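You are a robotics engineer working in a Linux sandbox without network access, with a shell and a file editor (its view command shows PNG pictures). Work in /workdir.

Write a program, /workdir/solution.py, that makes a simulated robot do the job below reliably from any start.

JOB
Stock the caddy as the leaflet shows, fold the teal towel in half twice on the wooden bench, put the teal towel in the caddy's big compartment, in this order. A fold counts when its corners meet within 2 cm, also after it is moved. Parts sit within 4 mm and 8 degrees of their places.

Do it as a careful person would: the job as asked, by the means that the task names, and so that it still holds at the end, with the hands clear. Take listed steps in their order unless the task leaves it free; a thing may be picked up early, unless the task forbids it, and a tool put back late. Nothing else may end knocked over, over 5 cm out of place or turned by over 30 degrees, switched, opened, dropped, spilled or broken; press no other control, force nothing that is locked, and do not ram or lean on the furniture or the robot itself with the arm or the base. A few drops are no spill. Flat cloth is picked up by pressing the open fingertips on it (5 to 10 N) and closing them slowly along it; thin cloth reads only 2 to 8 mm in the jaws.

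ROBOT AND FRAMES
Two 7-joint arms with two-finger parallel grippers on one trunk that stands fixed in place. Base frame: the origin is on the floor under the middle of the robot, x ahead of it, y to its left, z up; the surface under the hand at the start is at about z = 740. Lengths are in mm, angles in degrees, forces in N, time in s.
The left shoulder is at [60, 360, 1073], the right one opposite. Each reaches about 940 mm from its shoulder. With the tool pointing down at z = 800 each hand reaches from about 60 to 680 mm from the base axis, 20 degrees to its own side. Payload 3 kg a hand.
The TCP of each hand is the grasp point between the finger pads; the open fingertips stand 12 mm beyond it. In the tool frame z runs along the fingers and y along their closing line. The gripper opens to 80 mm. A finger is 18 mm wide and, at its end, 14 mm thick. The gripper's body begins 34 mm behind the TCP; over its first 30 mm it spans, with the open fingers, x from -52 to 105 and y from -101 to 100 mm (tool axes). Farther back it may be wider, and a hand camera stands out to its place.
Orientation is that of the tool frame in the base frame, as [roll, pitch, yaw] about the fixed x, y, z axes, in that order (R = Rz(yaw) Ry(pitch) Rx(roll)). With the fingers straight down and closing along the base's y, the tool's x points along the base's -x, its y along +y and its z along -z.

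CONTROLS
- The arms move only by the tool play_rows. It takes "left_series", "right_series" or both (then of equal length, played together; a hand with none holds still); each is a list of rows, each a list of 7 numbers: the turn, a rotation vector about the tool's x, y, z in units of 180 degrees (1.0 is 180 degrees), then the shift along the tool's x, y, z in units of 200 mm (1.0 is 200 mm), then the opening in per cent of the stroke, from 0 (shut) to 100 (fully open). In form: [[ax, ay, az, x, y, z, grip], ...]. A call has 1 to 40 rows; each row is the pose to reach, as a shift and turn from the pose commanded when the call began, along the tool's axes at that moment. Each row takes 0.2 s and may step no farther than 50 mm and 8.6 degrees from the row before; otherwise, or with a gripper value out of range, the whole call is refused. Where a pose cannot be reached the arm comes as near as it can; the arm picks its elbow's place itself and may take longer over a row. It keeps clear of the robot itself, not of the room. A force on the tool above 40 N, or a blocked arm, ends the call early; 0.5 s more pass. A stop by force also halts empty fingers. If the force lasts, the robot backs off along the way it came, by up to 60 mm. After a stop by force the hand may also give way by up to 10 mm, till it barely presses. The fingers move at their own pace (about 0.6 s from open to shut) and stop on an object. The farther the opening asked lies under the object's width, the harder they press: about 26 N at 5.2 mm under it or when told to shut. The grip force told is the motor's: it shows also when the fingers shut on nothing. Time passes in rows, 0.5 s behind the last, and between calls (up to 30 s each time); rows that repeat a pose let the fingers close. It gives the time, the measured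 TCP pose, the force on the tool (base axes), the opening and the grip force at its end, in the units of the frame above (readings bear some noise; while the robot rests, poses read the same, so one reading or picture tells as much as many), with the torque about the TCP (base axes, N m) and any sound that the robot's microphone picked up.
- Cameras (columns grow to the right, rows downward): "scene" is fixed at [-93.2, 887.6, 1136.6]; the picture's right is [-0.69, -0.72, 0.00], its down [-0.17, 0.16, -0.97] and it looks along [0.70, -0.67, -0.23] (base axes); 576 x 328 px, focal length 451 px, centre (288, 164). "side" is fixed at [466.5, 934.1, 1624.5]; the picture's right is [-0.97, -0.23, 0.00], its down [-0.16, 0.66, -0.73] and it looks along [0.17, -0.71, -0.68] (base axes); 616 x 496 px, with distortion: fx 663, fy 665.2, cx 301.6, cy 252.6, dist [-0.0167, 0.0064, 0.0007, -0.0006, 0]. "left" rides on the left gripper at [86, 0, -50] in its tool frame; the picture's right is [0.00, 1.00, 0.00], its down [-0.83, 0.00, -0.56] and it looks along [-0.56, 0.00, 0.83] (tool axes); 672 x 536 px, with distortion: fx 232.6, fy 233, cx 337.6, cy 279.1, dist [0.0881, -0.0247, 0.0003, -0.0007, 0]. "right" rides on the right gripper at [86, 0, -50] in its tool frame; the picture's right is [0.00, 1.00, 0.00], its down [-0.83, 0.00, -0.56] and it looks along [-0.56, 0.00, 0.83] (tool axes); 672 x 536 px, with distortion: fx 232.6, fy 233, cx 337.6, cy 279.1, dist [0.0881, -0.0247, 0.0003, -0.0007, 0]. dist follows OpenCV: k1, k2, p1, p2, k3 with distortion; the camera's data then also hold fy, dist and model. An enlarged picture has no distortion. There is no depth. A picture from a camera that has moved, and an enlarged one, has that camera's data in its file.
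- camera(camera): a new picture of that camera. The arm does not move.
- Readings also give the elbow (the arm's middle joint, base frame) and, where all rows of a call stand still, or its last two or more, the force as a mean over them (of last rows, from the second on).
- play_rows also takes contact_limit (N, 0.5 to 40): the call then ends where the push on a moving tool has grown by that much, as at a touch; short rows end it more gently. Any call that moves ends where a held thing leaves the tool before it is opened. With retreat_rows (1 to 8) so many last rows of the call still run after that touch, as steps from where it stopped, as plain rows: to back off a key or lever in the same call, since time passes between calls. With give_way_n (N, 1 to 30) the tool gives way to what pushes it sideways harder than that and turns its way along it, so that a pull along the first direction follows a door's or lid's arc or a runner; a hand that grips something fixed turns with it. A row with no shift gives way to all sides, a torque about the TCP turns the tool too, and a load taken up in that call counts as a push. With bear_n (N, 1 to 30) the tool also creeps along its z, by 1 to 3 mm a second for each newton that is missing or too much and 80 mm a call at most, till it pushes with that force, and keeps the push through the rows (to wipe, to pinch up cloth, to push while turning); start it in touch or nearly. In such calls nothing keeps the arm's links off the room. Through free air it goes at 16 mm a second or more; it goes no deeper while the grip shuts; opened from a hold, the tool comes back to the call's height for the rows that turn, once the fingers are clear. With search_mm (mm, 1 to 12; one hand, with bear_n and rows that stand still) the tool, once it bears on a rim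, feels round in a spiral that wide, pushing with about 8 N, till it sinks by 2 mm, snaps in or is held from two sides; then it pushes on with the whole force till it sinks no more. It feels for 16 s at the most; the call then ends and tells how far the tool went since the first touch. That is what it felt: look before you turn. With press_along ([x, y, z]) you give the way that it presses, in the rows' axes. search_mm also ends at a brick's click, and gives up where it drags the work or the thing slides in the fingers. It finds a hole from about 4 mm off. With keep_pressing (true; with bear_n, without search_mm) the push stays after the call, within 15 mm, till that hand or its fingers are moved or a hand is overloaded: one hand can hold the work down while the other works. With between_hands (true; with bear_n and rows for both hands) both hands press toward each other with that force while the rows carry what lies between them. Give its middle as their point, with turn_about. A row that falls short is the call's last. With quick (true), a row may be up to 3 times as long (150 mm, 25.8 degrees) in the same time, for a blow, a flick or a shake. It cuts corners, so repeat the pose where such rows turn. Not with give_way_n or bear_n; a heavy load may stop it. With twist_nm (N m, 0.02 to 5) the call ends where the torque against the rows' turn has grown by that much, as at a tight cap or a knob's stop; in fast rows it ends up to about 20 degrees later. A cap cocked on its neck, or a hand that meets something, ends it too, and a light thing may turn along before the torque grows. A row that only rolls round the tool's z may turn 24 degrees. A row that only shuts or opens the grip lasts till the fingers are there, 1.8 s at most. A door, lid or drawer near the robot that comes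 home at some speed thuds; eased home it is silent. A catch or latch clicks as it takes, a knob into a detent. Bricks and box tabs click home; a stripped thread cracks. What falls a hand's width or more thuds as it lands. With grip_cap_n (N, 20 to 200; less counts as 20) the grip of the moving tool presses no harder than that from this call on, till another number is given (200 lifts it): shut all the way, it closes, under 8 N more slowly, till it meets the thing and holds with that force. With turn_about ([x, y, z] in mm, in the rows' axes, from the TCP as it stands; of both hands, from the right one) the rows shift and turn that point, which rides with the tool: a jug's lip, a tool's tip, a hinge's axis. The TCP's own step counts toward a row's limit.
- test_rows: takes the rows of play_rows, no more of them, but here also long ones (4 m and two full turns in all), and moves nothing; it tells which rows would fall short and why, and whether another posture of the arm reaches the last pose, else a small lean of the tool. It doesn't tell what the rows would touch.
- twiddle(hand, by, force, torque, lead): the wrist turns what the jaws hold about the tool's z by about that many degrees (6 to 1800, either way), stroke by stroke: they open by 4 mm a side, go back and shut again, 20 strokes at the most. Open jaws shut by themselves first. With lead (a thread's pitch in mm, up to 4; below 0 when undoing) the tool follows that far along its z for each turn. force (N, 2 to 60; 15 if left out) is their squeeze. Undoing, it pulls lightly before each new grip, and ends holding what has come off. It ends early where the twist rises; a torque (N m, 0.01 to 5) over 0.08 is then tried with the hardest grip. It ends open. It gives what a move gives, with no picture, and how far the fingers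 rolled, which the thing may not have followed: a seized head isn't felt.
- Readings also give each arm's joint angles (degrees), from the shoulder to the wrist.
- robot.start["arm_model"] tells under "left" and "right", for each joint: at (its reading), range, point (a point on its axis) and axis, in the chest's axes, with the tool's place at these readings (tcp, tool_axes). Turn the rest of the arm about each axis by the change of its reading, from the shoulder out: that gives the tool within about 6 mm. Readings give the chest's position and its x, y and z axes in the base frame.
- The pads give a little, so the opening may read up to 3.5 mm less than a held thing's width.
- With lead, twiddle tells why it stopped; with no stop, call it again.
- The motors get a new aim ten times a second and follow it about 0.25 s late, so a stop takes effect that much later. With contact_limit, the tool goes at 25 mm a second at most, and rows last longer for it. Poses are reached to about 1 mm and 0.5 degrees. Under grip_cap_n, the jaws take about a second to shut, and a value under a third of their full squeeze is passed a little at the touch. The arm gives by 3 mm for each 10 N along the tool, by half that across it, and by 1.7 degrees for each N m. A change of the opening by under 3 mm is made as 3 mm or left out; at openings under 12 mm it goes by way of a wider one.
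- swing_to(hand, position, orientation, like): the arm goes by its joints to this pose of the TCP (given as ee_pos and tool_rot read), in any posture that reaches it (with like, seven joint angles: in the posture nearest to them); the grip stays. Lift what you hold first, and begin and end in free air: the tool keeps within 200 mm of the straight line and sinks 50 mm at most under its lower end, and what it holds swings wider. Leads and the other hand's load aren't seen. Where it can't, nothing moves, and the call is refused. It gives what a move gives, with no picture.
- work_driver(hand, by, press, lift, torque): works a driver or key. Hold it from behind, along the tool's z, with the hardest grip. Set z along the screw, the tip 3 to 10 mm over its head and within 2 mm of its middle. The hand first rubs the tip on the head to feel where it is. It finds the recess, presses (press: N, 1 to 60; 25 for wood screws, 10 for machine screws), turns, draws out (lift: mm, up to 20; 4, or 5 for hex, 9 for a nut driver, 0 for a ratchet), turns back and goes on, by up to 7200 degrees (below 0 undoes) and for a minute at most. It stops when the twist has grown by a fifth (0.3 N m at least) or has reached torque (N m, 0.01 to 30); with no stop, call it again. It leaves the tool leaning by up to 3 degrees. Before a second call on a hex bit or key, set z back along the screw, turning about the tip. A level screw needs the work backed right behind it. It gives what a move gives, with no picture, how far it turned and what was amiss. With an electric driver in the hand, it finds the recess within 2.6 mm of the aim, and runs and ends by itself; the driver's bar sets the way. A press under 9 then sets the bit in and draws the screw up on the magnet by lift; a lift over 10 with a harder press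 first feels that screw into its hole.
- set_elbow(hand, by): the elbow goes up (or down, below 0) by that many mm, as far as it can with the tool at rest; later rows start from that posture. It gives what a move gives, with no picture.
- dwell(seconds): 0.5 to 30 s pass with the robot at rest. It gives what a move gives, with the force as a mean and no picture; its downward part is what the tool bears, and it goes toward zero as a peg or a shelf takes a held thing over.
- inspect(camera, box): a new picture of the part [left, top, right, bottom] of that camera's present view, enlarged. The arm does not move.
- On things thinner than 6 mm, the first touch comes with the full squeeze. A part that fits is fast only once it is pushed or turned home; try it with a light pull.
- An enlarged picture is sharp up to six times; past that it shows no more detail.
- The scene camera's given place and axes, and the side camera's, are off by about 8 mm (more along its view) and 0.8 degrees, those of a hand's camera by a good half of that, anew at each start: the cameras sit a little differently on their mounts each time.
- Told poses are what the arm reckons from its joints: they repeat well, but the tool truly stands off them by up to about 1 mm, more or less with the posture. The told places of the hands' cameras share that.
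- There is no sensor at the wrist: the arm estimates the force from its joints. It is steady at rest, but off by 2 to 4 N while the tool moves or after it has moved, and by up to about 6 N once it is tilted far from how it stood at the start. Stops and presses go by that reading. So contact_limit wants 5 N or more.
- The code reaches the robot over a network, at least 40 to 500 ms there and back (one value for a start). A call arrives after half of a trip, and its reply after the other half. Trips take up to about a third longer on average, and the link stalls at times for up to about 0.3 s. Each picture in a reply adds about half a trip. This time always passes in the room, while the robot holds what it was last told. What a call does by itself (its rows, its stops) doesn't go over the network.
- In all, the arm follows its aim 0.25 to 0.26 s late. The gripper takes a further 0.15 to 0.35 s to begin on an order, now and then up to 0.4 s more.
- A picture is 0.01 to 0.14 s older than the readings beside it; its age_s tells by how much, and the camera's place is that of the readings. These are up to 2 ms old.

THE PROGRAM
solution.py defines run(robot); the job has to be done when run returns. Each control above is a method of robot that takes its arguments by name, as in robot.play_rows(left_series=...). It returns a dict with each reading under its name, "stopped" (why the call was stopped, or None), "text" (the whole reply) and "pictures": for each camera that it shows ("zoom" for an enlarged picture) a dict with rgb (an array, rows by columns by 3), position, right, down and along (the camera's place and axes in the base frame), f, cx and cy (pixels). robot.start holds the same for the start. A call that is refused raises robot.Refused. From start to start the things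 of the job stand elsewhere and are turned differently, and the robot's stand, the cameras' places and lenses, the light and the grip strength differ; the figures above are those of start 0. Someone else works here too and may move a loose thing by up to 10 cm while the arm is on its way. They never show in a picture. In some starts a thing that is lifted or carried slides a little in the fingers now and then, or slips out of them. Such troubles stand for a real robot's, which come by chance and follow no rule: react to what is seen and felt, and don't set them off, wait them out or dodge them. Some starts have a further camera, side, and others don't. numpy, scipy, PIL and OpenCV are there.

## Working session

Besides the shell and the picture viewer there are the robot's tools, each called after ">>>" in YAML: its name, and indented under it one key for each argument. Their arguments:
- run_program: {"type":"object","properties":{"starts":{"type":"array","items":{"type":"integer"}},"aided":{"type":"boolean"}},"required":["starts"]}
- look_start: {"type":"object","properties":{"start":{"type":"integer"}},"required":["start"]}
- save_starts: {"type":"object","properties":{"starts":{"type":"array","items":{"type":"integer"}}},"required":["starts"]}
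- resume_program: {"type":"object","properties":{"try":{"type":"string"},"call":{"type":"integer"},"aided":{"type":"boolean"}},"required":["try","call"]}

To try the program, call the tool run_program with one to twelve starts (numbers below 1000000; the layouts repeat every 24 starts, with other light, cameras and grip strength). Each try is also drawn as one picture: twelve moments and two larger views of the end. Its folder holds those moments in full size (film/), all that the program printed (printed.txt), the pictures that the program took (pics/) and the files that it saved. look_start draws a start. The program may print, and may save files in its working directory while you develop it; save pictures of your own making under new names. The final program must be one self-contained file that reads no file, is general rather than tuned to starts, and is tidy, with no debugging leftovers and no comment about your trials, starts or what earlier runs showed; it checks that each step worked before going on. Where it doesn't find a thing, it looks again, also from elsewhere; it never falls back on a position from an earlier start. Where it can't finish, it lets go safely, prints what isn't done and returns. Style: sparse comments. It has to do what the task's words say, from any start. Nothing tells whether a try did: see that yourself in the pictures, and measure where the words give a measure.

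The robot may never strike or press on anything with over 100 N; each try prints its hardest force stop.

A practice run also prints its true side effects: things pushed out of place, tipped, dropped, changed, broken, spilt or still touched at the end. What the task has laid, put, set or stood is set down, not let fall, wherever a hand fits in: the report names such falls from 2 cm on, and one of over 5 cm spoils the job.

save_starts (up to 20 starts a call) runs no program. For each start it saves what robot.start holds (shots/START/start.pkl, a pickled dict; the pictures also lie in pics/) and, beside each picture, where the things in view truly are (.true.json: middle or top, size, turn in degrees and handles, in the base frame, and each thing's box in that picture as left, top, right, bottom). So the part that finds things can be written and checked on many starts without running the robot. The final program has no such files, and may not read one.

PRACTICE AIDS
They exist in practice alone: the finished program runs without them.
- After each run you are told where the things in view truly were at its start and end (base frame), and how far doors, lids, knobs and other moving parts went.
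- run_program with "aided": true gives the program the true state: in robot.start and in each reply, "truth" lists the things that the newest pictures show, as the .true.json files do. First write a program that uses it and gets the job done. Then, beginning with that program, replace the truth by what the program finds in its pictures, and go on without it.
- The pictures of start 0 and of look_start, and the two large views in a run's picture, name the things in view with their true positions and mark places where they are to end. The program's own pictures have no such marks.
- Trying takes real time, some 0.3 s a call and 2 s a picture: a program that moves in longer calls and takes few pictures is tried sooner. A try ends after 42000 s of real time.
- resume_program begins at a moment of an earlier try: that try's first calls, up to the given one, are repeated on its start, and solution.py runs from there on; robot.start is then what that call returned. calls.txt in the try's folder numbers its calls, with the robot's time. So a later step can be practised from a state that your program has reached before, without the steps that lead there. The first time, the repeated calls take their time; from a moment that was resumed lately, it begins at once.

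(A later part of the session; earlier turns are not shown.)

```bash
cd /workdir; cat src/d_find.py
```

```text
# ---------------------------------------------------------------- fitting shapes to pictures

# hue from, hue to, saturation from, saturation to
COLOURS = dict(red=(-10, 9, 125, 255), orange=(14, 33, 130, 255), yellow=(41, 66, 105, 255),
               green=(110, 150, 70, 255), blue=(200, 240, 70, 255), purple=(256, 310, 42, 160),
               pink=(-45, 9, 20, 118))
TONES = dict(red=(1, 0, 0), orange=(1, 0.3, 0), yellow=(1, 1, 0), green=(0, 1, 0), blue=(-0.2, 0.3, 1),
             purple=(0.7, 0.3, 1), pink=(1, 0.7, 0.8))


def showing(view, colour):
    hue, saturation, value = cv2.split(cv2.cvtColor(cv2.GaussianBlur(view.rgb, (0, 0), 0.7), cv2.COLOR_RGB2HSV_FULL))
    first, last, pale, deep = COLOURS[colour]
    fits = (hue * (360 / 256) - first) % 360 <= last - first
    glare = (colour == "pink") & (value > 215) & (saturation < 36)
    return np.maximum(fits & (saturation >= pale) & (saturation <= deep) & (value > 45), 0.5 * glare).astype(np.float32)


def arc(middle, radius, a=(1, 0, 0), b=(0, 1, 0), half=180.0):
    t = np.radians(np.linspace(-half, half, 6 + int(radius * half / 80)))
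    return middle + radius * (np.outer(np.cos(t), a) + np.outer(np.sin(t), b))


def stroke(a, b, step):
    return np.linspace(a, b, 2 + int(dist(a, b) / step))


def shift(way, step, count):
    return np.r_[np.multiply(way, step), 0, 0, 0], count


def swivel(axis, step, count):
    return np.r_[0, 0, 0, np.multiply(axis, step)], count


def marks(edges):
    """An edge is a line and the change of colour toward its left, or None where any change will do."""
    points = np.vstack([line for line, _ in edges])
    ahead = np.vstack([np.gradient(line, axis=0) for line, _ in edges])
    tones = np.vstack([np.tile(np.zeros(3) if tone is None else unit(tone), (len(line), 1)) for line, tone in edges])
    return points, ahead, tones, np.ones(len(points))


class Sight:
    """The marks of some edges that a view shows."""

    def __init__(self, view, edges):
        seen = view.shows(edges[0])
        self.view, (self.points, ahead, self.tones, self.weights) = view, [column[seen] for column in edges]
        along = view.project(self.points + 0.1 * ahead) - view.project(self.points)
        self.along = (along / np.maximum(np.linalg.norm(along, axis=1, keepdims=True), 1e-9)).astype(np.float32)

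    def scores(self, pivot, tries, blur):
        turns = Rotation.from_rotvec(tries[:, 3:], degrees=True).as_matrix()
        q = self.view.project((self.points - pivot) @ turns.transpose(0, 2, 1) + (pivot + tries[:, :3])[:, None])
        du, dv = (cv2.remap(s, q.astype(np.float32), None, cv2.INTER_LINEAR) for s in self.view.slopes(blur))
        change = du * self.along[:, 1:] - dv * self.along[:, :1]
        size = np.where(self.tones.any(1), (change * self.tones.astype(np.float32)).sum(2), np.linalg.norm(change, axis=2))
        return np.sqrt(np.maximum(size, 0)) @ self.weights

    def clarity(self, pivot, best):
        astray = [np.r_[self.view.axes[:, :2] @ toward(angle) * 7, 0, 0, 0] for angle in range(0, 360, 30)]
        fit, *others = self.scores(pivot, best + np.array([np.zeros(6), *astray]), 0.6)
        return float(fit / max(np.median(others), 1e-6))


def seek(sights, pivot, moves, possible=None):
    """Tries so many steps of each move either way and lays the sights' marks on their pictures' edges.

    Returns the pivot's new place, the turn about it, and how clearly the edges stand out there."""
    sights = [sight for sight in sights if len(sight.points) >= 12]
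    if not sights:
        return pivot, np.eye(3), 0.0
    steps, counts = np.array([m[0] for m in moves]), [m[1] for m in moves]
    pixels_per_step = np.linalg.norm(steps[0, :3]) * sights[0].view.f[0] / dist(pivot, sights[0].view.eye)
    best = np.zeros(6)
    for scale in (1, 0.45, 0.2, 0.08):
        grid = np.stack(np.meshgrid(*[np.arange(-n, n + 1) for n in counts]), -1).reshape(-1, len(moves))
        tries = best + scale * grid @ steps
        tries = tries if possible is None else tries[possible(tries)]
        scores = sum(sight.scores(pivot, tries, max(0.6, 0.4 * scale * pixels_per_step)) for sight in sights)
        best, counts = tries[scores.argmax()], [2] * len(moves)
    clarity = float(np.mean([sight.clarity(pivot, best) for sight in sights]))
    return pivot + best[:3], Rotation.from_rotvec(best[3:], degrees=True).as_matrix(), clarity


# ---------------------------------------------------------------- the bench

def bench_corner(view, warmth):
    """The near right corner of the bench top, whose red is at least so much above its blue; or None."""
    red, _, blue = cv2.split(cv2.GaussianBlur(view.rgb.astype(np.float32), (0, 0), 1.5))
    wood = ((red > 80) & (red - blue > warmth * (red + blue))).astype(np.float32)
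    plan = Plan((300, -900), (900, -100), 3.0)
    line = plan.outline(plan.draw(view, wood, BENCH_Z) > 0.5)
    if line is None or cv2.contourArea(line.astype(np.float32)) < 30000:
        return None
    corner = at(np.percentile(line, 5, axis=0), BENCH_Z)
    edges = [(stroke(corner + (0, 5, 0), corner + (0, 330, 0), 5)[::-1], (1, 0.7, 0.3)),
             (stroke(corner + (5, 0, 0), corner + (330, 0, 0), 5), (1, 0.7, 0.3))]
    corner, _, clarity = seek([Sight(view, marks(edges))], corner, [shift((1, 0, 0), 2, 8), shift((0, 1, 0), 2, 8)])
    return corner[:2] if clarity > 1.5 else None


# ---------------------------------------------------------------- the caddy

# along the caddy, across it, height of the top, inner and outer radius
SOCKETS = dict(red=(-45, 107, 785, 7.1, 11.5), yellow=(0, 107, 785, 7.1, 11.5), green=(45, 107, 785, 7.1, 11.5),
               blue=(-108, 107, 785, 19, 23), orange=(108, 107, 785, 19, 23),
               purple=(108, 20, 762, 22, 26), pink=(108, -76, 762, 22, 26))
WALLS = [((-143.7, -133.6), (143.7, -133.6)), ((143.7, -133.6), (143.7, 133.6)), ((143.7, 133.6), (-143.7, 133.6)),
         ((-143.7, 133.6), (-143.7, -133.6)), ((-143.7, 77.8), (143.7, 77.8)), ((73.6, -133.6), (73.6, 77.8))]
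FLOOR_Z, WALL_Z, FUNNEL = 744.0, 774.0, 2.0


class Caddy:
    def __init__(self, xy, yaw):
        self.xy, self.yaw = np.array(xy[:2], float), float(yaw)

    def point(self, along, across, z):
        return at(self.xy + along * toward(self.yaw) + across * toward(self.yaw + 90), z)

    def socket(self, colour):
        return self.point(*SOCKETS[colour][:3])

    def compartment(self):
        return self.point(-35, -28, FLOOR_Z)[:2]

    def mouth(self, colour):
        inner, outer = SOCKETS[colour][3:]
        return [(arc(self.socket(colour) - FUNNEL * UP, inner)[::-1], TONES[colour]),
                (arc(self.socket(colour), outer), TONES[colour])]

    def walls(self, aside=0.0):
        return [stroke(*[self.point(*(end + aside * leftward(unit(np.subtract(b, a)))), WALL_Z) for end in (a, b)], 11)
                for a, b in WALLS]

    def fitted(self, view, step=1.5, count=4):
        edges = [edge for colour in SOCKETS for edge in self.mouth(colour)]
        edges += [(line, (-1, -1, -1)) for line in self.walls(1.25)]
        edges += [(line, None if i < 4 else (1, 1, 1)) for i, line in enumerate(self.walls(-1.25))]
        moves = [shift((1, 0, 0), step, count), shift((0, 1, 0), step, count), swivel(UP, step / 2.2, count)]
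        middle, turn, clarity = seek([Sight(view, marks(edges))], self.point(0, 0, WALL_Z), moves)
        return Caddy(middle, self.yaw + heading(turn[:, 0])), clarity

    def aim(self, view, colour, taken):
        """A socket's mouth as a near view shows it, from its own rim and those of its free neighbours."""
        near = [c for c in SOCKETS if c not in taken and dist(self.socket(c), self.socket(colour)) < 100]
        edges = [edge for c in near + [colour] for edge in self.mouth(c)]
        moves = [shift(way, 0.8, 3) for way in np.eye(3)] + [swivel(UP, 0.4, 2)]
        middle, _, clarity = seek([Sight(view, marks(edges))], self.socket(colour), moves)
        return middle, clarity


def spot_caddy(view):
    """Where the sockets' colours make the caddy's pattern, or None."""
    plan = Plan((350, -550), (1200, 700), 3.0)
    signs = {}
    for colour, (_, _, z, _, radius) in SOCKETS.items():
        share = cv2.GaussianBlur(plan.draw(view, showing(view, colour), z - 4), (0, 0), radius / 4)
        signs[colour] = np.sqrt(np.maximum(share, 0))
    best = 0, None
    for yaw in range(0, 360, 3):
        offsets = {c: np.round(Caddy((0, 0), yaw).socket(c)[:2] / plan.pitch).astype(int) for c in SOCKETS}
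        votes = sum(np.roll(signs[c], -offsets[c], (0, 1)) for c in SOCKETS)
        peak = np.unravel_index(votes.argmax(), votes.shape)
        if votes[peak] > best[0]:
            best = votes[peak], Caddy(plan.xy[peak], yaw)
    note("caddy votes", best[0])
    return best[1].fitted(view, 2.5, 6)[0] if best[0] > 3 else None


def socket_marks(view, caddy, step):
    rough = caddy.fitted(view, step, 5)[0]
    moves = [shift((1, 0, 0), step / 2, 5), shift((0, 1, 0), step / 2, 5)]
    fits = {c: seek([Sight(view, marks(rough.mouth(c)))], rough.socket(c), moves)
            for c in SOCKETS if view.shows(rough.socket(c), 25)}
    return [(view, colour, view.project(middle)) for colour, (middle, _, clarity) in fits.items() if clarity > 1.5]


def find_mount(views, caddy):
    """The camera's mounting error that makes all views agree on the sockets, and their usual miss in pixels."""
    usual = np.array([5, 5, 5, 0.5, 0.5, 0.5])

    def misses(x):
        for view in views:
            view.remount(x[:6] * usual)
        guess = Caddy(x[6:8], x[8])
        return np.concatenate([view.project(guess.socket(colour)) - uv for view, colour, uv in found] + [0.2 * x[:6]])

    x = np.r_[np.zeros(6), caddy.xy, caddy.yaw]
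    for step in (2.5, 1.0):
        found = [mark for view in views for mark in socket_marks(view, Caddy(x[6:8], x[8]), step)]
        if len(found) < 4 * len(views):
            return np.zeros(6), caddy, np.inf
        for scale in (3.0, 0.4):
            x = least_squares(misses, x, loss="cauchy", f_scale=scale).x
        miss = float(np.percentile(np.abs(misses(x)), 85))
    note("marks", len(found))
    return x[:6] * usual, Caddy(x[6:8], x[8]), miss


# ---------------------------------------------------------------- brushes, bottles and jars

@dataclass
class Kind:
    """A round part; heights count along its axis from the end that goes into the socket."""
    name: str
    profile: list   # height, radius
    sides: list     # radius, from, to
    rims: list      # radius, height, facing up (1) or down (-1), brighter above (1) or below (-1)
    painted: list   # radius, from, to
    bands: list     # radius, from, to, shade
    held_at: float = field(compare=False)
    width: float = field(compare=False)
    opening: float = field(compare=False)


OWN, WHITE, BLACK = range(3)
BRUSH = Kind("brush", [(0, 4.7), (2, 6.25), (102, 6.25), (103, 7.5), (108, 8.3)],
             [(6.25, 4, 101), (8.3, 107, 121), (10.5, 135, 148), (5, 154, 154)],
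             [(4.7, 0, -1, 0), (6.25, 102, 0, -1), (8.5, 121, 0, 1)], [(6.25, 4, 98)],
             [(8, 106, 118, BLACK)], 79, 12.5, 24)
BOTTLE = Kind("bottle", [(0, 16), (2, 17.8), (83, 17.8), (94, 11), (106, 11), (107, 7.5), (122, 7.5)],
              [(17.8, 2, 83), (11, 95, 106), (7.5, 107, 122)],
              [(17.8, 0, -1, 0), (17.8, 80, 0, 0), (11, 93, 0, 0), (11, 106, 1, 0), (7.5, 122, 1, 0)],
              [(17.8, 34, 44), (16, 85, 88)], [(17.8, 5, 30, OWN), (11, 97, 104, WHITE), (7.5, 110, 119, WHITE)], 102, 22, 38)
JAR = Kind("jar", [(0, 19.5), (2, 20.7), (36, 20.7), (37, 22), (48, 22)],
           [(20.7, 2, 35), (22, 37, 48)], [(20.7, 0, -1, 0), (22, 36, 0, 0), (22, 48, 1, 0)],
           [(22, 38, 46)], [(20.7, 17, 32, WHITE)], 43, 44, 56)
SPARE_HOLDS = [replace(BRUSH, held_at=52), replace(BRUSH, held_at=24), replace(BOTTLE, held_at=62, width=35.6, opening=48)]
KINDS = dict(red=BRUSH, yellow=BRUSH, green=BRUSH, blue=BOTTLE, orange=BOTTLE, purple=JAR, pink=JAR)


class Part:
    def __init__(self, colour, foot, axis=UP, kind=None):
        self.colour, self.kind = colour, kind or KINDS[colour]
        self.foot, self.axis = np.array(foot, float), unit(axis)
        self.upright = self.axis[2] > 0.99

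    def point(self, height):
        return self.foot + height * self.axis

    def holds(self):
        """The part with each place where it can be held."""
        spare = [kind for kind in SPARE_HOLDS if kind == self.kind and not self.upright]
        return [self] + [Part(self.colour, self.foot, self.axis, kind) for kind in spare]

    def end_on(self, eye):
        return unit(eye - self.foot) @ self.axis > 0.97

    def lowest(self):
        heights, radii = np.array(self.kind.profile).T
        return float((self.foot[2] + heights * self.axis[2] - radii * np.hypot(*self.axis[:2])).min())

    def lines(self, eye):
        off = eye - self.foot
        level = off @ self.axis
        a = unit(off - level * self.axis)
        b = np.cross(self.axis, a)
        half = lambda radius: np.arccos(min(radius / max(off @ a, 1e-6), 1))
        lines = [arc(self.point(h), r, a, b, 180 if facing * (level - h) > 0 else np.degrees(half(r)) + 1)
                 for r, h, facing, _ in self.kind.rims]
        for r, low, high in self.kind.sides:
            if high > low and off @ a > 1.3 * r:
                for side in (1, -1):
                    out = r * (a * np.cos(half(r)) + side * b * np.sin(half(r)))
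                    lines.append(stroke(self.point(low) + out, self.point(high) + out, 3))
        return lines

    def fitted(self, views, moves, height=None):
        pivot = self.point(height or self.kind.held_at)
        tones = [sign * (np.array(TONES[self.colour]) + 0.3) if sign else None for *_, sign in self.kind.rims]
        sights = [Sight(view, marks(list(zip_longest(self.lines(view.eye), tones)))) for view in views]
        middle, turn, clarity = seek(sights, pivot, moves)
        return self.carried(To(pivot, np.eye(3)), To(middle, turn)), clarity

    def settled(self, view, step=1.5, count=5):
        """Fitted as something that rests on a level surface."""
        moves = [shift((1, 0, 0), step, count), shift((0, 1, 0), step, count)]
        return self.fitted([view], moves + [swivel(UP, step, 4)] * (not self.upright))

    def carried(self, start, end):
        turn = end.R @ start.R.T
        return Part(self.colour, end.p + turn @ (self.foot - start.p), turn @ self.axis, self.kind)

    def surface(self, eye, bands):
        """Points on these bands that face the eye, and points just beside them; both told from the foot."""
        b = unit(np.cross(self.axis, self.foot - eye))
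        a = np.cross(self.axis, b)
        spots = [(h, r) for r, low, high in bands for h in np.linspace(low, high, 2 + int(high - low) // 9)]
        inner = [h * self.axis + r * (k * b + np.sqrt(1 - k * k) * a) for h, r in spots for k in (-0.7, 0, 0.7)]
        outer = [h * self.axis + (r + 5) * k * b for h, r in spots for k in (-1, 1)]
        if bands is JAR.painted and unit(eye - self.foot) @ self.axis > 0.3:
            inner, outer = np.vstack([inner, arc(48 * self.axis, 16, a, b)[::6]]), arc(48 * self.axis, 28, -a, b, 100)
        return np.array(inner), np.array(outer)

    def paint(self, view, mask, feet):
        """For each of these places of the foot, how well the part's colour fills its shape and stops beside it."""
        inner, outer = (view.sample(mask, feet[:, None] + points) for points in self.surface(view.eye, self.kind.painted))
        return inner.mean(1) - (outer > 0.6).mean(1)

    def resemblance(self, view, shades, feet):
        """The same, with the part's white and black bands."""
        bands = [view.sample(shades[shade], feet[:, None] + self.surface(view.eye, [band])[0]).mean(1)
                 for *band, shade in self.kind.bands]
        return self.paint(view, shades[OWN], feet) + 0.5 * np.mean(bands, axis=0)

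    def likeness(self, view):
        return float(self.paint(view, showing(view, self.colour), self.foot[None])[0])

    def cloud(self):
        a, b = square_to(self.axis)
        widest = lambda height: max(r for r, _, high in self.kind.sides if high >= height)
        return np.vstack([arc(self.point(h), widest(h) if self.upright else r, a, b)[::3]
                          for r, low, high in self.kind.sides for h in np.arange(high, max(low, 25) - 1, -14)])


class Held:
    """A part in the jaws, with the edges that it showed when they closed; all in the tool's axes."""

    def __init__(self, part, view, pose, width):
        self.camera, self.width = view.seen_from(pose), width
        view, part = self.bare(view, pose), part.carried(pose, TOOL)
        centred = Part(part.colour, part.foot * (1, 0, 1), part.axis * (1, 0, 1), part.kind)
        self.part = centred.fitted([view], [shift((0, 1, 0), 0.5, 2)])[0]
        self.edges = self.imprint(view)

    def bare(self, view, pose):
        view = view.seen_from(pose)
        for box in finger_boxes(self.width):
            view.cover(box[:3] + CUBE * (box[3:] + 1))
        return view

    def imprint(self, view):
        part = self.part
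        heights, radii = np.array(part.kind.profile).T
        du, dv = view.slopes(1.2)
        strongest = (du * du + dv * dv).argmax(2)[..., None]
        slope = np.concatenate([np.take_along_axis(s, strongest, 2) for s in (du, dv)], 2)
        v, u = np.nonzero(cv2.Canny(*cv2.split((slope * 64).astype(np.int16)), 130, 260, L2gradient=True))
        rays = view.rays(np.column_stack([u, v]))
        ahead = np.abs(rays[:, 1]) < 0.45
        u, v = u[ahead], v[ahead]
        along = view.eye + rays[ahead, None] * np.arange(40, 190, 0.5)[:, None]
        h = (along - part.foot) @ part.axis
        gap = np.linalg.norm(along - part.foot - h[..., None] * part.axis, axis=2) - np.interp(h, heights, radii)
        gap = np.maximum(gap, np.maximum(-h, h - heights[-1]))
        keep = np.flatnonzero(gap.min(1) < 1.8)
        keep = keep[::len(keep) // 700 + 1]
        u, v, gap = u[keep], v[keep], gap[keep]
        normal = slope[v, u] / np.linalg.norm(slope[v, u], axis=1, keepdims=True)
        tones = du[v, u] * normal[:, :1] + dv[v, u] * normal[:, 1:]
        tones *= ((gap.min(1) < -1.8) / np.linalg.norm(tones, axis=1))[:, None]
        lengthwise = np.abs(normal[:, 0]) > 0.7
        weights = (np.where(lengthwise, lengthwise.sum(), (~lengthwise).sum()) / max(len(u), 1)) ** -0.6
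        return along[keep, np.maximum(gap, 0).argmin(1)], normal[:, ::-1] * (-1, 1) @ view.axes[:, :2].T, tones, weights

    def follow(self, view, sunk=-99.0):
        """The part as it sits now, in the base frame: it may have slid or swung between the pads."""
        R = view.axes @ self.camera.axes.T
        pose = To(view.eye - R @ self.camera.eye, R)
        view = self.bare(view, pose)
        edges = [column[(self.edges[0] - self.part.foot) @ self.part.axis > sunk + 5] for column in self.edges]
        if len(edges[0]) < 12:
            return self.part.carried(TOOL, pose)
        pivot = edges[0].mean(0)
        sight = unit((pivot - view.eye) * (1, 0, 1))
        moves = [shift(np.cross(sight, (0, 1, 0)), 1.2, 22), shift(sight, 2.5, 7),
                 swivel((0, 1, 0), 2.5, 8), shift((0, 1, 0), 0.5, 0)]
        if self.part.end_on(view.eye):
            # a swing doesn't show from this side
            del moves[2]

        def between_pads(tries):
            turns = Rotation.from_rotvec(tries[:, 3:], degrees=True)
            feet = turns.apply(self.part.foot - pivot) + pivot + tries[:, :3]
            return np.linalg.norm(np.cross(feet, turns.apply(self.part.axis)), axis=1) < max(13, off_middle + 1)

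        off_middle = np.linalg.norm(np.cross(self.part.foot, self.part.axis))
        middle, turn, clarity = seek([Sight(view, edges)], pivot, moves, between_pads)
        part = self.part.carried(To(pivot, np.eye(3)), To(middle, turn))
        note("follow", part.foot - self.part.foot, "swing", np.degrees(np.cross(self.part.axis, part.axis)[1]), "clar", clarity * 10)
        dump(held=self.part.carried(TOOL, pose), fine=part.carried(TOOL, pose), view=view, now=pose, edges=self.edges)
        if dist(part.foot, self.part.foot) < 2 and part.axis @ self.part.axis > 0.999:
            part = self.part
        elif sunk < 0:
            points, ahead, tones, weights = self.edges
            self.part, self.edges = part, ((points - pivot) @ turn.T + middle, ahead @ turn.T, tones, weights)
        return part.carried(TOOL, pose)


def shades_in(view, colour, caddy):
    """Where a view shows a part's own colour, white and black. On the part's socket, its colour says little."""
    own, socket = showing(view, colour), np.zeros_like(view.clear)
    rings = np.vstack([arc(at(caddy.socket(colour), z), SOCKETS[colour][4] + 2) for z in (FLOOR_Z, SOCKETS[colour][2])])
    if view.shows(rings, -150).all():
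        cv2.fillConvexPoly(socket, cv2.convexHull(view.project(rings).astype(np.int32)), 1)
    _, saturation, value = cv2.split(cv2.cvtColor(view.rgb, cv2.COLOR_RGB2HSV))
    white, black = (saturation < 45) & (value > 130), np.clip((130.0 - value) / 60, 0, 1.5) * (saturation < 110)
    own[(value < 130) & (saturation < 45)] = 0
    return own * (1 - np.float32(0.6) * socket), white.astype(np.float32), black.astype(np.float32)


def spot_part(view, colour, caddy, plan):
    """The likeliest place of a loose part in this view, and how well it fits: a brush lying, the others standing."""
    kind, shades = KINDS[colour], shades_in(view, colour, caddy)
    radius, low, high = kind.painted[-1]
    axes = [at(toward(a), 0) for a in range(0, 360, 10)] if kind == BRUSH else [UP]
    z = BENCH_Z + 18 if kind == BRUSH else FLOOR_Z - 2 * (kind == BOTTLE)
    coloured = plan.draw(view, shades[OWN], z + axes[0][2] * (low + high) / 2) > 0.7
    spots = plan.xy[ndimage.distance_transform_edt(~coloured) * plan.pitch < 0.8 * radius]
    spots = spots[np.linalg.norm(spots - caddy.socket(colour)[:2], axis=1) > 30]
    spots = spots[::len(spots) * len(axes) // 60000 + 1]
    guesses = []
    for axis, tile in product(axes, np.unique(spots // 200, axis=0)):
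        feet = np.insert(spots[(spots // 200 == tile).all(1)], 2, z, axis=1) - axis * (1, 1, 0) * (low + high) / 2
        scores = Part(colour, np.median(feet, 0), axis).resemblance(view, shades, feet)
        for _ in range(1 if kind == BRUSH else 2):
            best = scores.argmax()
            guesses.append((scores[best], Part(colour, feet[best], axis)))
            scores[np.linalg.norm(feet - feet[best], axis=1) < 12] = -1
    fits = [part.settled(view, 2.0) for _, part in sorted(guesses, key=lambda g: -g[0])[:4]]
    fits = [(clarity + float(part.resemblance(view, shades, part.foot[None])[0]), part) for part, clarity in fits]
    score, part = max(fits, key=lambda f: f[0], default=(0, None))
    note("spotted", colour, score * 10)
    return score, part


def square_to(axis):
    a = unit(np.cross(axis, (0.6, 0.8, 0.01)))
    return a, np.cross(axis, a)


def guesses_at(colour, cells):
    """Ways for a part to stand, lean or lie with its coloured band at these points: each an axis and places of the foot."""
    kind = KINDS[colour]
    _, low, high = kind.painted[0]
    slopes = range(-90, 91, 15) if kind == JAR else (-30, -20, -10, 0, 10, 20, 30, 45, 60, 75, 90)
    for slope in np.radians(slopes):
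        for angle in np.linspace(0, 360, int(np.cos(slope) * (24 if kind == JAR else 40)) + 1, endpoint=False):
            axis = at(toward(angle) * np.cos(slope), np.sin(slope))
            feet = cells - (low + high) / 2 * axis
            lowest = feet[:, 2] + Part(colour, np.zeros(3), axis).lowest()
            rests = (lowest > BENCH_Z - 8) & (lowest < (FLOOR_Z + 8 if abs(axis[2]) > 0.95 else WALL_Z + 14))
            if rests.any():
                yield axis, feet[rests]


def locate(views, colour, caddy, near):
    """How a part stands, leans or lies that these views show near a place, and how well it fits there."""
    kind, shades = KINDS[colour], [shades_in(view, colour, caddy) for view in views]
    plan = Plan(near - 250, near + 250, 4.0)
    cells = np.stack([np.dstack([plan.xy, np.full(plan.xy.shape[:2], z)]) for z in range(746, 850, 4)]).reshape(-1, len(plan.xy), 3)
    votes = sum(view.sample(s[OWN], cells) ** 2 for view, s in zip(views, shades))
    cells, votes = cells[votes > 1.1], votes[votes > 1.1]
    cells = cells[np.argsort(-votes)[:max(400, (votes > 2.5).sum())]]
    cells = cells[::len(cells) // 400 + 1]

    def likeness(part, feet):
        return np.mean([part.resemblance(view, s, feet) for view, s in zip(views, shades)], axis=0)

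    def likeliest(axis, feet):
        scores = likeness(Part(colour, np.median(feet, 0), axis), feet)
        return scores.max(), Part(colour, feet[scores.argmax()], axis)

    def rated(part, clarity):
        return clarity + float(likeness(part, part.foot[None])[0]) - abs(part.lowest() - FLOOR_Z) / 200, part

    def refined(part, shifts, swivels):
        across = square_to(part.axis)
        moves = [shift(way, 2.0, shifts) for way in (*across, 1.5 * part.axis)] + [swivel(way, 4.0, swivels) for way in across]
        part, clarity = part.fitted(views, [move for move in moves if move[1]], np.mean(kind.painted[0][1:]))
        return rated(part, clarity)

    tried = []
    for _, part in sorted((likeliest(*guess) for guess in guesses_at(colour, cells)), key=lambda g: -g[0]):
        if len(tried) < 7 and all(part.axis @ other.axis < 0.9 or dist(part.foot, other.foot) > 25 for other in tried):
            tried.append(part)
    fits = sorted((refined(refined(part, 3, 0)[1], 0, 4) for part in tried), key=lambda f: -f[0])
    fits = [refined(part, 2, 2) for _, part in fits[:3]]
    standing = [(Part(colour, at(caddy.socket(colour), FLOOR_Z)), 0.7)]
    cells = cells[np.linalg.norm(cells[:, :2] - caddy.socket(colour)[:2], axis=1) > 40]
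    if len(cells) and kind != BRUSH:
        standing.append((likeliest(UP, cells * (1, 1, 0) + (FLOOR_Z - 2) * UP)[1], 2.0))
    for part, step in standing:
        part, clarity = part.fitted(views, [shift(way, step, 4) for way in np.eye(3)[:2]])
        fits.append(rated(part, clarity + 0.2))
    for score, part in fits: note("  guess", part.foot, part.axis * 10, score * 10)
    return max(fits, key=lambda f: f[0])
```

>>> run_program:
  starts: [1080,1081]

```text
start 1080: the program ran to its end; ended at 489 s after 285 calls; force stops 0; side effects: none; picture: runs/095_start1080/film.png
truly, at the start (base frame, mm): grey caddy middle [726.0, 94.0, 762.0], turned -110.0 degrees; green brush middle [652.0, 425.0, 758.0], turned -90.0 degrees; red brush middle [652.0, 385.0, 758.0], turned -90.0 degrees; yellow brush middle [652.0, 345.0, 758.0], turned -90.0 degrees; orange bottle middle [858.0, 419.0, 805.0], turned -90.0 degrees; blue bottle middle [858.0, 351.0, 805.0], turned -90.0 degrees; purple jar middle [784.0, 349.0, 768.0], turned -90.0 degrees; pink jar middle [784.0, 421.0, 768.0], turned -90.0 degrees; teal towel middle [691.0, -304.0, 759.0], its own corners [[695.0, -267.0, 742.0], [781.0, -342.0, 741.0], [719.0, -344.0, 783.0], [552.0, -250.0, 741.0]], 34% lying open; wooden bench top [930.0, 150.0, 740.0], turned -90.0 degrees; caddy's big compartment top [712.0, 136.0, 744.0], turned -110.0 degrees
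truly, at the end (base frame, mm): grey caddy middle [690.0, 93.0, 762.0], turned -110.0 degrees; green brush middle [775.0, 15.0, 821.0], turned -142.0 degrees; red brush middle [806.0, 99.0, 821.0], turned -153.0 degrees; yellow brush middle [791.0, 56.0, 821.0], turned -158.0 degrees; orange bottle middle [754.0, -45.0, 805.0], turned -123.0 degrees; blue bottle middle [827.0, 158.0, 805.0], turned -130.0 degrees; purple jar middle [672.0, -15.0, 768.0], turned -75.0 degrees; pink jar middle [580.0, 17.0, 768.0], turned -159.0 degrees; teal towel middle [671.0, 126.0, 749.0], its own corners [[626.0, 211.0, 745.0], [625.0, 212.0, 750.0], [630.0, 219.0, 748.0], [634.0, 215.0, 745.0]], 27% lying open; wooden bench top [930.0, 150.0, 740.0], turned -90.0 degrees; caddy's big compartment top [676.0, 136.0, 744.0], turned -110.0 degrees; white drying tray middle [730.0, 384.0, 749.0], turned -90.0 degrees; caddy leaflet middle [1059.0, 86.0, 873.0], turned -90.0 degrees
Done: the caddy is stocked, and the towel lies folded in its big compartment.

start 1081: the program ran to its end; ended at 570 s after 302 calls; force stops 0; side effects: none; picture: runs/095_start1081/film.png
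truly, at the start (base frame, mm): grey caddy middle [780.0, 45.0, 762.0], turned -123.0 degrees; green brush middle [702.0, 375.0, 758.0], turned -90.0 degrees; red brush middle [702.0, 335.0, 758.0], turned -90.0 degrees; yellow brush middle [702.0, 295.0, 758.0], turned -90.0 degrees; orange bottle middle [876.0, 518.0, 801.0], turned 46.0 degrees; blue bottle middle [908.0, 301.0, 805.0], turned -90.0 degrees; purple jar middle [834.0, 299.0, 768.0], turned -90.0 degrees; pink jar middle [834.0, 371.0, 768.0], turned -90.0 degrees; teal towel middle [733.0, -300.0, 762.0], its own corners [[749.0, -280.0, 741.0], [816.0, -365.0, 744.0], [764.0, -330.0, 788.0], [599.0, -251.0, 741.0]], 29% lying open; wooden bench top [980.0, 100.0, 740.0], turned -90.0 degrees; caddy's big compartment top [776.0, 89.0, 744.0], turned -123.0 degrees
truly, at the end (base frame, mm): grey caddy middle [762.0, 44.0, 762.0], turned -123.0 degrees; green brush middle [827.0, -52.0, 821.0], turned -127.0 degrees; red brush middle [876.0, 24.0, 821.0], turned -152.0 degrees; yellow brush middle [851.0, -14.0, 821.0], turned -106.0 degrees; orange bottle middle [793.0, -105.0, 805.0], turned 30.0 degrees; blue bottle middle [909.0, 77.0, 805.0], turned -158.0 degrees; purple jar middle [719.0, -58.0, 768.0], turned -80.0 degrees; pink jar middle [640.0, -6.0, 768.0], turned -141.0 degrees; teal towel middle [748.0, 80.0, 748.0], its own corners [[713.0, 171.0, 745.0], [713.0, 171.0, 751.0], [719.0, 178.0, 748.0], [722.0, 173.0, 747.0]], 28% lying open; wooden bench top [980.0, 100.0, 740.0], turned -90.0 degrees; caddy's big compartment top [757.0, 89.0, 744.0], turned -123.0 degrees; white drying tray middle [780.0, 333.0, 749.0], turned -90.0 degrees
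Done: the caddy is stocked, and the towel lies folded in its big compartment.
```

```bash
cd /workdir; cat q41.py; echo -----; cat q40.py; echo -----; cat q42.py; echo ----; cat build.sh; echo ----; cat t_roll.py; echo ---; cat dev.py | head -80
```

```text
_locate = locate
def locate(views, colour, caddy, near):
    global note
    n = note; note = lambda *a: None
    score, part = _locate(views, colour, caddy, near); note = n
    t = Spy.me.truth.get(colour + " " + KINDS[colour].name)
    note("  TRUE", colour, t["centre"], t["tilt"], "err", part.point(24) - t["centre"], "tilt", np.degrees(np.arccos(part.axis[2])))
    return score, part
def run(robot):
    globals()["DEV_TOWEL"] = False
    robot = Spy(robot); hands = Hands(robot)
    hands.mount = {RIGHT: np.array([0.7,-0.2,-6.6,0.27,-0.1,-0.35]), LEFT: np.array([-7.15,2.0,3.75,0.15,-0.5,-0.22])}
    room = Room(np.array([520., -520.]), Caddy((693, 110), -177)); room.stocked = [c for c in KINDS if c != "pink"]
    room.caddy = find_caddy(hands, LEFT, room.caddy.xy)
    room.parts["pink"] = search(hands, room, "pink", room.caddy.compartment())
    try:
        seat(hands, room, "pink")
    except Failed as e:
        note("FAILED", str(e))
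    stand_down(hands, room)
-----
def run(robot):
    robot = Spy(robot); hands = Hands(robot)
    globals()["DEV_TOWEL"] = False
    room = get_bearings(hands)
    try:
        stock_caddy(hands, room)
    except Failed as e:
        note("FAILED", str(e))
    stand_down(hands, room)
-----
_hover, _locate = hover, locate
DOOMED = set()
def truth_of(colour):
    t = Spy.me.truth.get(colour + " " + KINDS[colour].name)
    return (t["centre"], t["tilt"]) if t else (None, None)
def hover(hands, room, hand, part, goal, height, shunned=()):
    if part.colour not in DOOMED: return _hover(hands, room, hand, part, goal, height, shunned)
    DOOMED.discard(part.colour); go = hands.go
    def dropping(h, *path, **kw):
        hands.go = go
        steps = hands.steps({h: list(path)}, 36, 7.5)[h]
        k = min(int(len(steps) * RNG.uniform(0.15, 1.3)), len(steps) - 1)
        for w in steps[max(k - 2, 0):]: w.grip = part.kind.opening
        go(h, *steps[:k + 1], To(), To(), To(), step=50, turn=8.5); hands.robot.dwell(seconds=1.0)
        go(h, To(hands.p(h) + 40 * UP)); hands.set_grip(h, 0)
        note("DROP", part.colour, k, "of", len(steps))
        return "dropped"
    hands.go = dropping
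    r = _hover(hands, room, hand, part, goal, height, shunned); hands.go = go
    return r
def locate(views, colour, caddy, near):
    global note
    n = note; note = lambda *a: None
    score, part = _locate(views, colour, caddy, near); note = n
    c, tilt = truth_of(colour)
    import pickle; pickle.dump(dict(colour=colour, foot=part.foot, axis=part.axis, caddy=(caddy.xy, caddy.yaw), true=c), open("loc%03d.pkl" % Spy.me.n, "wb"))
    note("  TRUE", colour, c, tilt, "err", c and dist(part.point({"brush": 77, "bottle": 61, "jar": 24}[part.kind.name]), c), "tilt", np.degrees(np.arccos(part.axis[2])))
    return score, part
def run(robot):
    global DEV_TOWEL, RNG
    DEV_TOWEL = False
    robot = Spy(robot); hands = Hands(robot)
    room = get_bearings(hands)
    RNG = np.random.default_rng(int(hands.mount[LEFT][0] * 1e6) % 100000)
    DOOMED.update(["pink", "purple", RNG.choice(["blue", "orange"]), RNG.choice(["red", "green", "yellow"])])
    find_parts(hands, room, KINDS); draw_caddy_near(hands, room)
    for colour in stocking_order(room.caddy):
        try: seat(hands, room, colour)
        except (Failed, robot.Refused) as e:
            note("FAILED", colour, e); stand_down(hands, room)
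        c, tilt = truth_of(colour); note("END", colour, c and np.array(c[:2]) - room.caddy.socket(colour)[:2], tilt)
----
#!/bin/bash
# build.sh [probe.py] : src + dev + probe -> solution.py ; build.sh final : src only
if [ "$1" = final ]; then cat src/*.py > solution.py; else cat src/*.py dev.py $1 > solution.py; fi
python3 -m py_compile solution.py
----
import sys,glob,pickle,time,numpy as np
exec(''.join(open(f).read() for f in sorted(glob.glob('src/*.py'))).replace('def note(*words):','def dump(**k): pass\ndef note(*words):'))
order=['red','yellow','green','blue','orange','purple','pink']
for s,n in ((168,251),(173,307),(177,224),(178,169),(178,291),(178,522)):
    p=pickle.load(open('runs/094_start%d/loc%03d.pkl'%(s,n),'rb')); c=p['colour']
    room=Room(np.array([520.,-520]),Caddy(*p['caddy'])); room.stocked=[k for k in order[:5 if KINDS[c]==BOTTLE else 7] if k!=c]
    part=Part(c,p['foot'],p['axis']); room.parts[c]=part; out=[]
    for k in range(6):
        t=time.time(); g=graspable(room,part); t=time.time()-t
        if g: out.append('graspable'); break
        radius,low,high=part.kind.sides[0]
        top,across=part.point((low+high)/2)+radius*UP,unit(np.cross(UP,part.axis)); walls=np.vstack(room.caddy.walls())
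        gaps={side:np.linalg.norm(walls-top-12*side*across,axis=1).min() for side in (1,-1)}; way=max(gaps,key=gaps.get)*across
        ps=[touching(h,top-radius/3*way,0,room.cloud(c)) for h in SHOULDER]
        out.append('gap %d %s'%(min(gaps.values()),[w and np.round(yaw_and_tilt(h,w.p,w.R)).tolist() for h,w in zip(SHOULDER,ps)]))
        part=Part(c,part.foot+18*way,part.axis)
    print(s,c,'%.1fs'%t,out)
---


# ---------------------------------------------------------------- DEV ONLY
import time as _time
_LOG = open("log.txt", "w")
def _fmt(w):
    if isinstance(w, (np.ndarray, list, tuple)):
        try:
            a = np.array(w, float)
            return str(np.round(a, 1 if np.abs(a).max() < 100 else 0).tolist()).replace(".0,", ",").replace(".0]", "]").replace(" ", "")
        except Exception:
            return str(w)
    return "%.1f" % w if isinstance(w, (float, np.floating)) else str(w)
class Spy:
    me = None; origin = np.zeros(3)
    def __init__(s, robot):
        s._r = robot; s.start = robot.start; s.Refused = robot.Refused; s.n = 0; s.t = robot.start.get("t", 0)
        s.truth = {t["name"]: t for t in robot.start.get("truth", [])}; Spy.me = s
    def __getattr__(s, k):
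        f = getattr(s._r, k)
        def call(**kw):
            r = f(**kw); s.n += 1; s.t = r.get("t", s.t)
            if k in ("camera", "inspect"):
                for t in r.get("truth", []):
                    s.truth[t["name"]] = t
                    if t["name"] == "teal towel" and DEV_TOWEL:
                        note("  TRUTH", kw["camera"], np.array(t["own_corners"]) - Spy.origin, "top", t["top_z"], "open", str(t["lies_open"]))
            return r
        return call
DEV_TOWEL = True
def note(*words):
    s = Spy.me
    print("%3d %5.1f" % (s.n, s.t) if s else "", *map(_fmt, words), file=_LOG, flush=True)

def dump(**kw):
    if not Spy.me.truth: return
    import pickle
    s = Spy.me; t = s.truth.get(kw["held"].colour + " " + kw["held"].kind.name); c = {"brush": 77, "bottle": 61, "jar": 24}[kw["held"].kind.name]; note("  TRUE tilt", t["tilt"], "err prior", (kw["held"].point(c) - t["centre"]) @ kw["now"].R, "fit", (kw["fine"].point(c) - t["centre"]) @ kw["now"].R, np.degrees(np.arccos(kw["fine"].axis[2])))
    out = {k: ([vars(x) for x in v] if isinstance(v, list) else {a: b for a, b in vars(v).items() if a != "kind"} if hasattr(v, "__dict__") else v) for k, v in kw.items()}
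    pickle.dump((out, t), open("jaws%03d.pkl" % s.n, "wb"))
```

```bash
cd /workdir; cmp solution.py final_c.py && echo "solution == final_c"; cat m091.txt | head -3; cat meas.py
```

```text
solution == final_c
1069|702 124 -78|817 102 821 797 190 821 807 146 821 830 40 805 783 252 805 745 21 768 650 2 768|582 197 751 584 195 746 580 187 745 585 191 752
1070|715 18 -78|829 -4 821 811 84 821 819 40 821 842 -66 805 798 147 805 757 -83 768 663 -102 768|762 -8 749 763 -4 746 765 2 745 762 -2 754
1071|737 -65 141|636 -120 821 706 -176 821 670 -148 821 586 -82 805 755 -216 805 640 -13 768 700 62 768|868 -36 745 871 -35 752 871 -42 748 866 -41 747
import numpy as np, sys
S=dict(green=(45,107,821),red=(-45,107,821),yellow=(0,107,821),orange=(108,107,805),blue=(-108,107,805),purple=(108,20,768),pink=(108,-76,768))
# line: start | caddy x y yaw | 7 x (x y z) | 4 corners
for l in open(sys.argv[1]):
    v=np.array(l.replace('|',' ').split(),float); s=int(v[0]); c=v[1:3]; P=v[4:25].reshape(7,3); C=v[25:].reshape(4,3)
    L=np.array(list(S.values()),float)
    def off(a):
        a=np.radians(a); R=np.array([[np.cos(a),-np.sin(a)],[np.sin(a),np.cos(a)]])
        return np.linalg.norm(np.c_[P[:,:2]-c-L[:,:2]@R.T,P[:,2]-L[:,2]],axis=1)
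    o=off(v[3])
    print(s,'worst part %.1f mm'%o.max(),'largest corner gap %.1f mm'%max(np.linalg.norm(a-b) for a in C for b in C))
```

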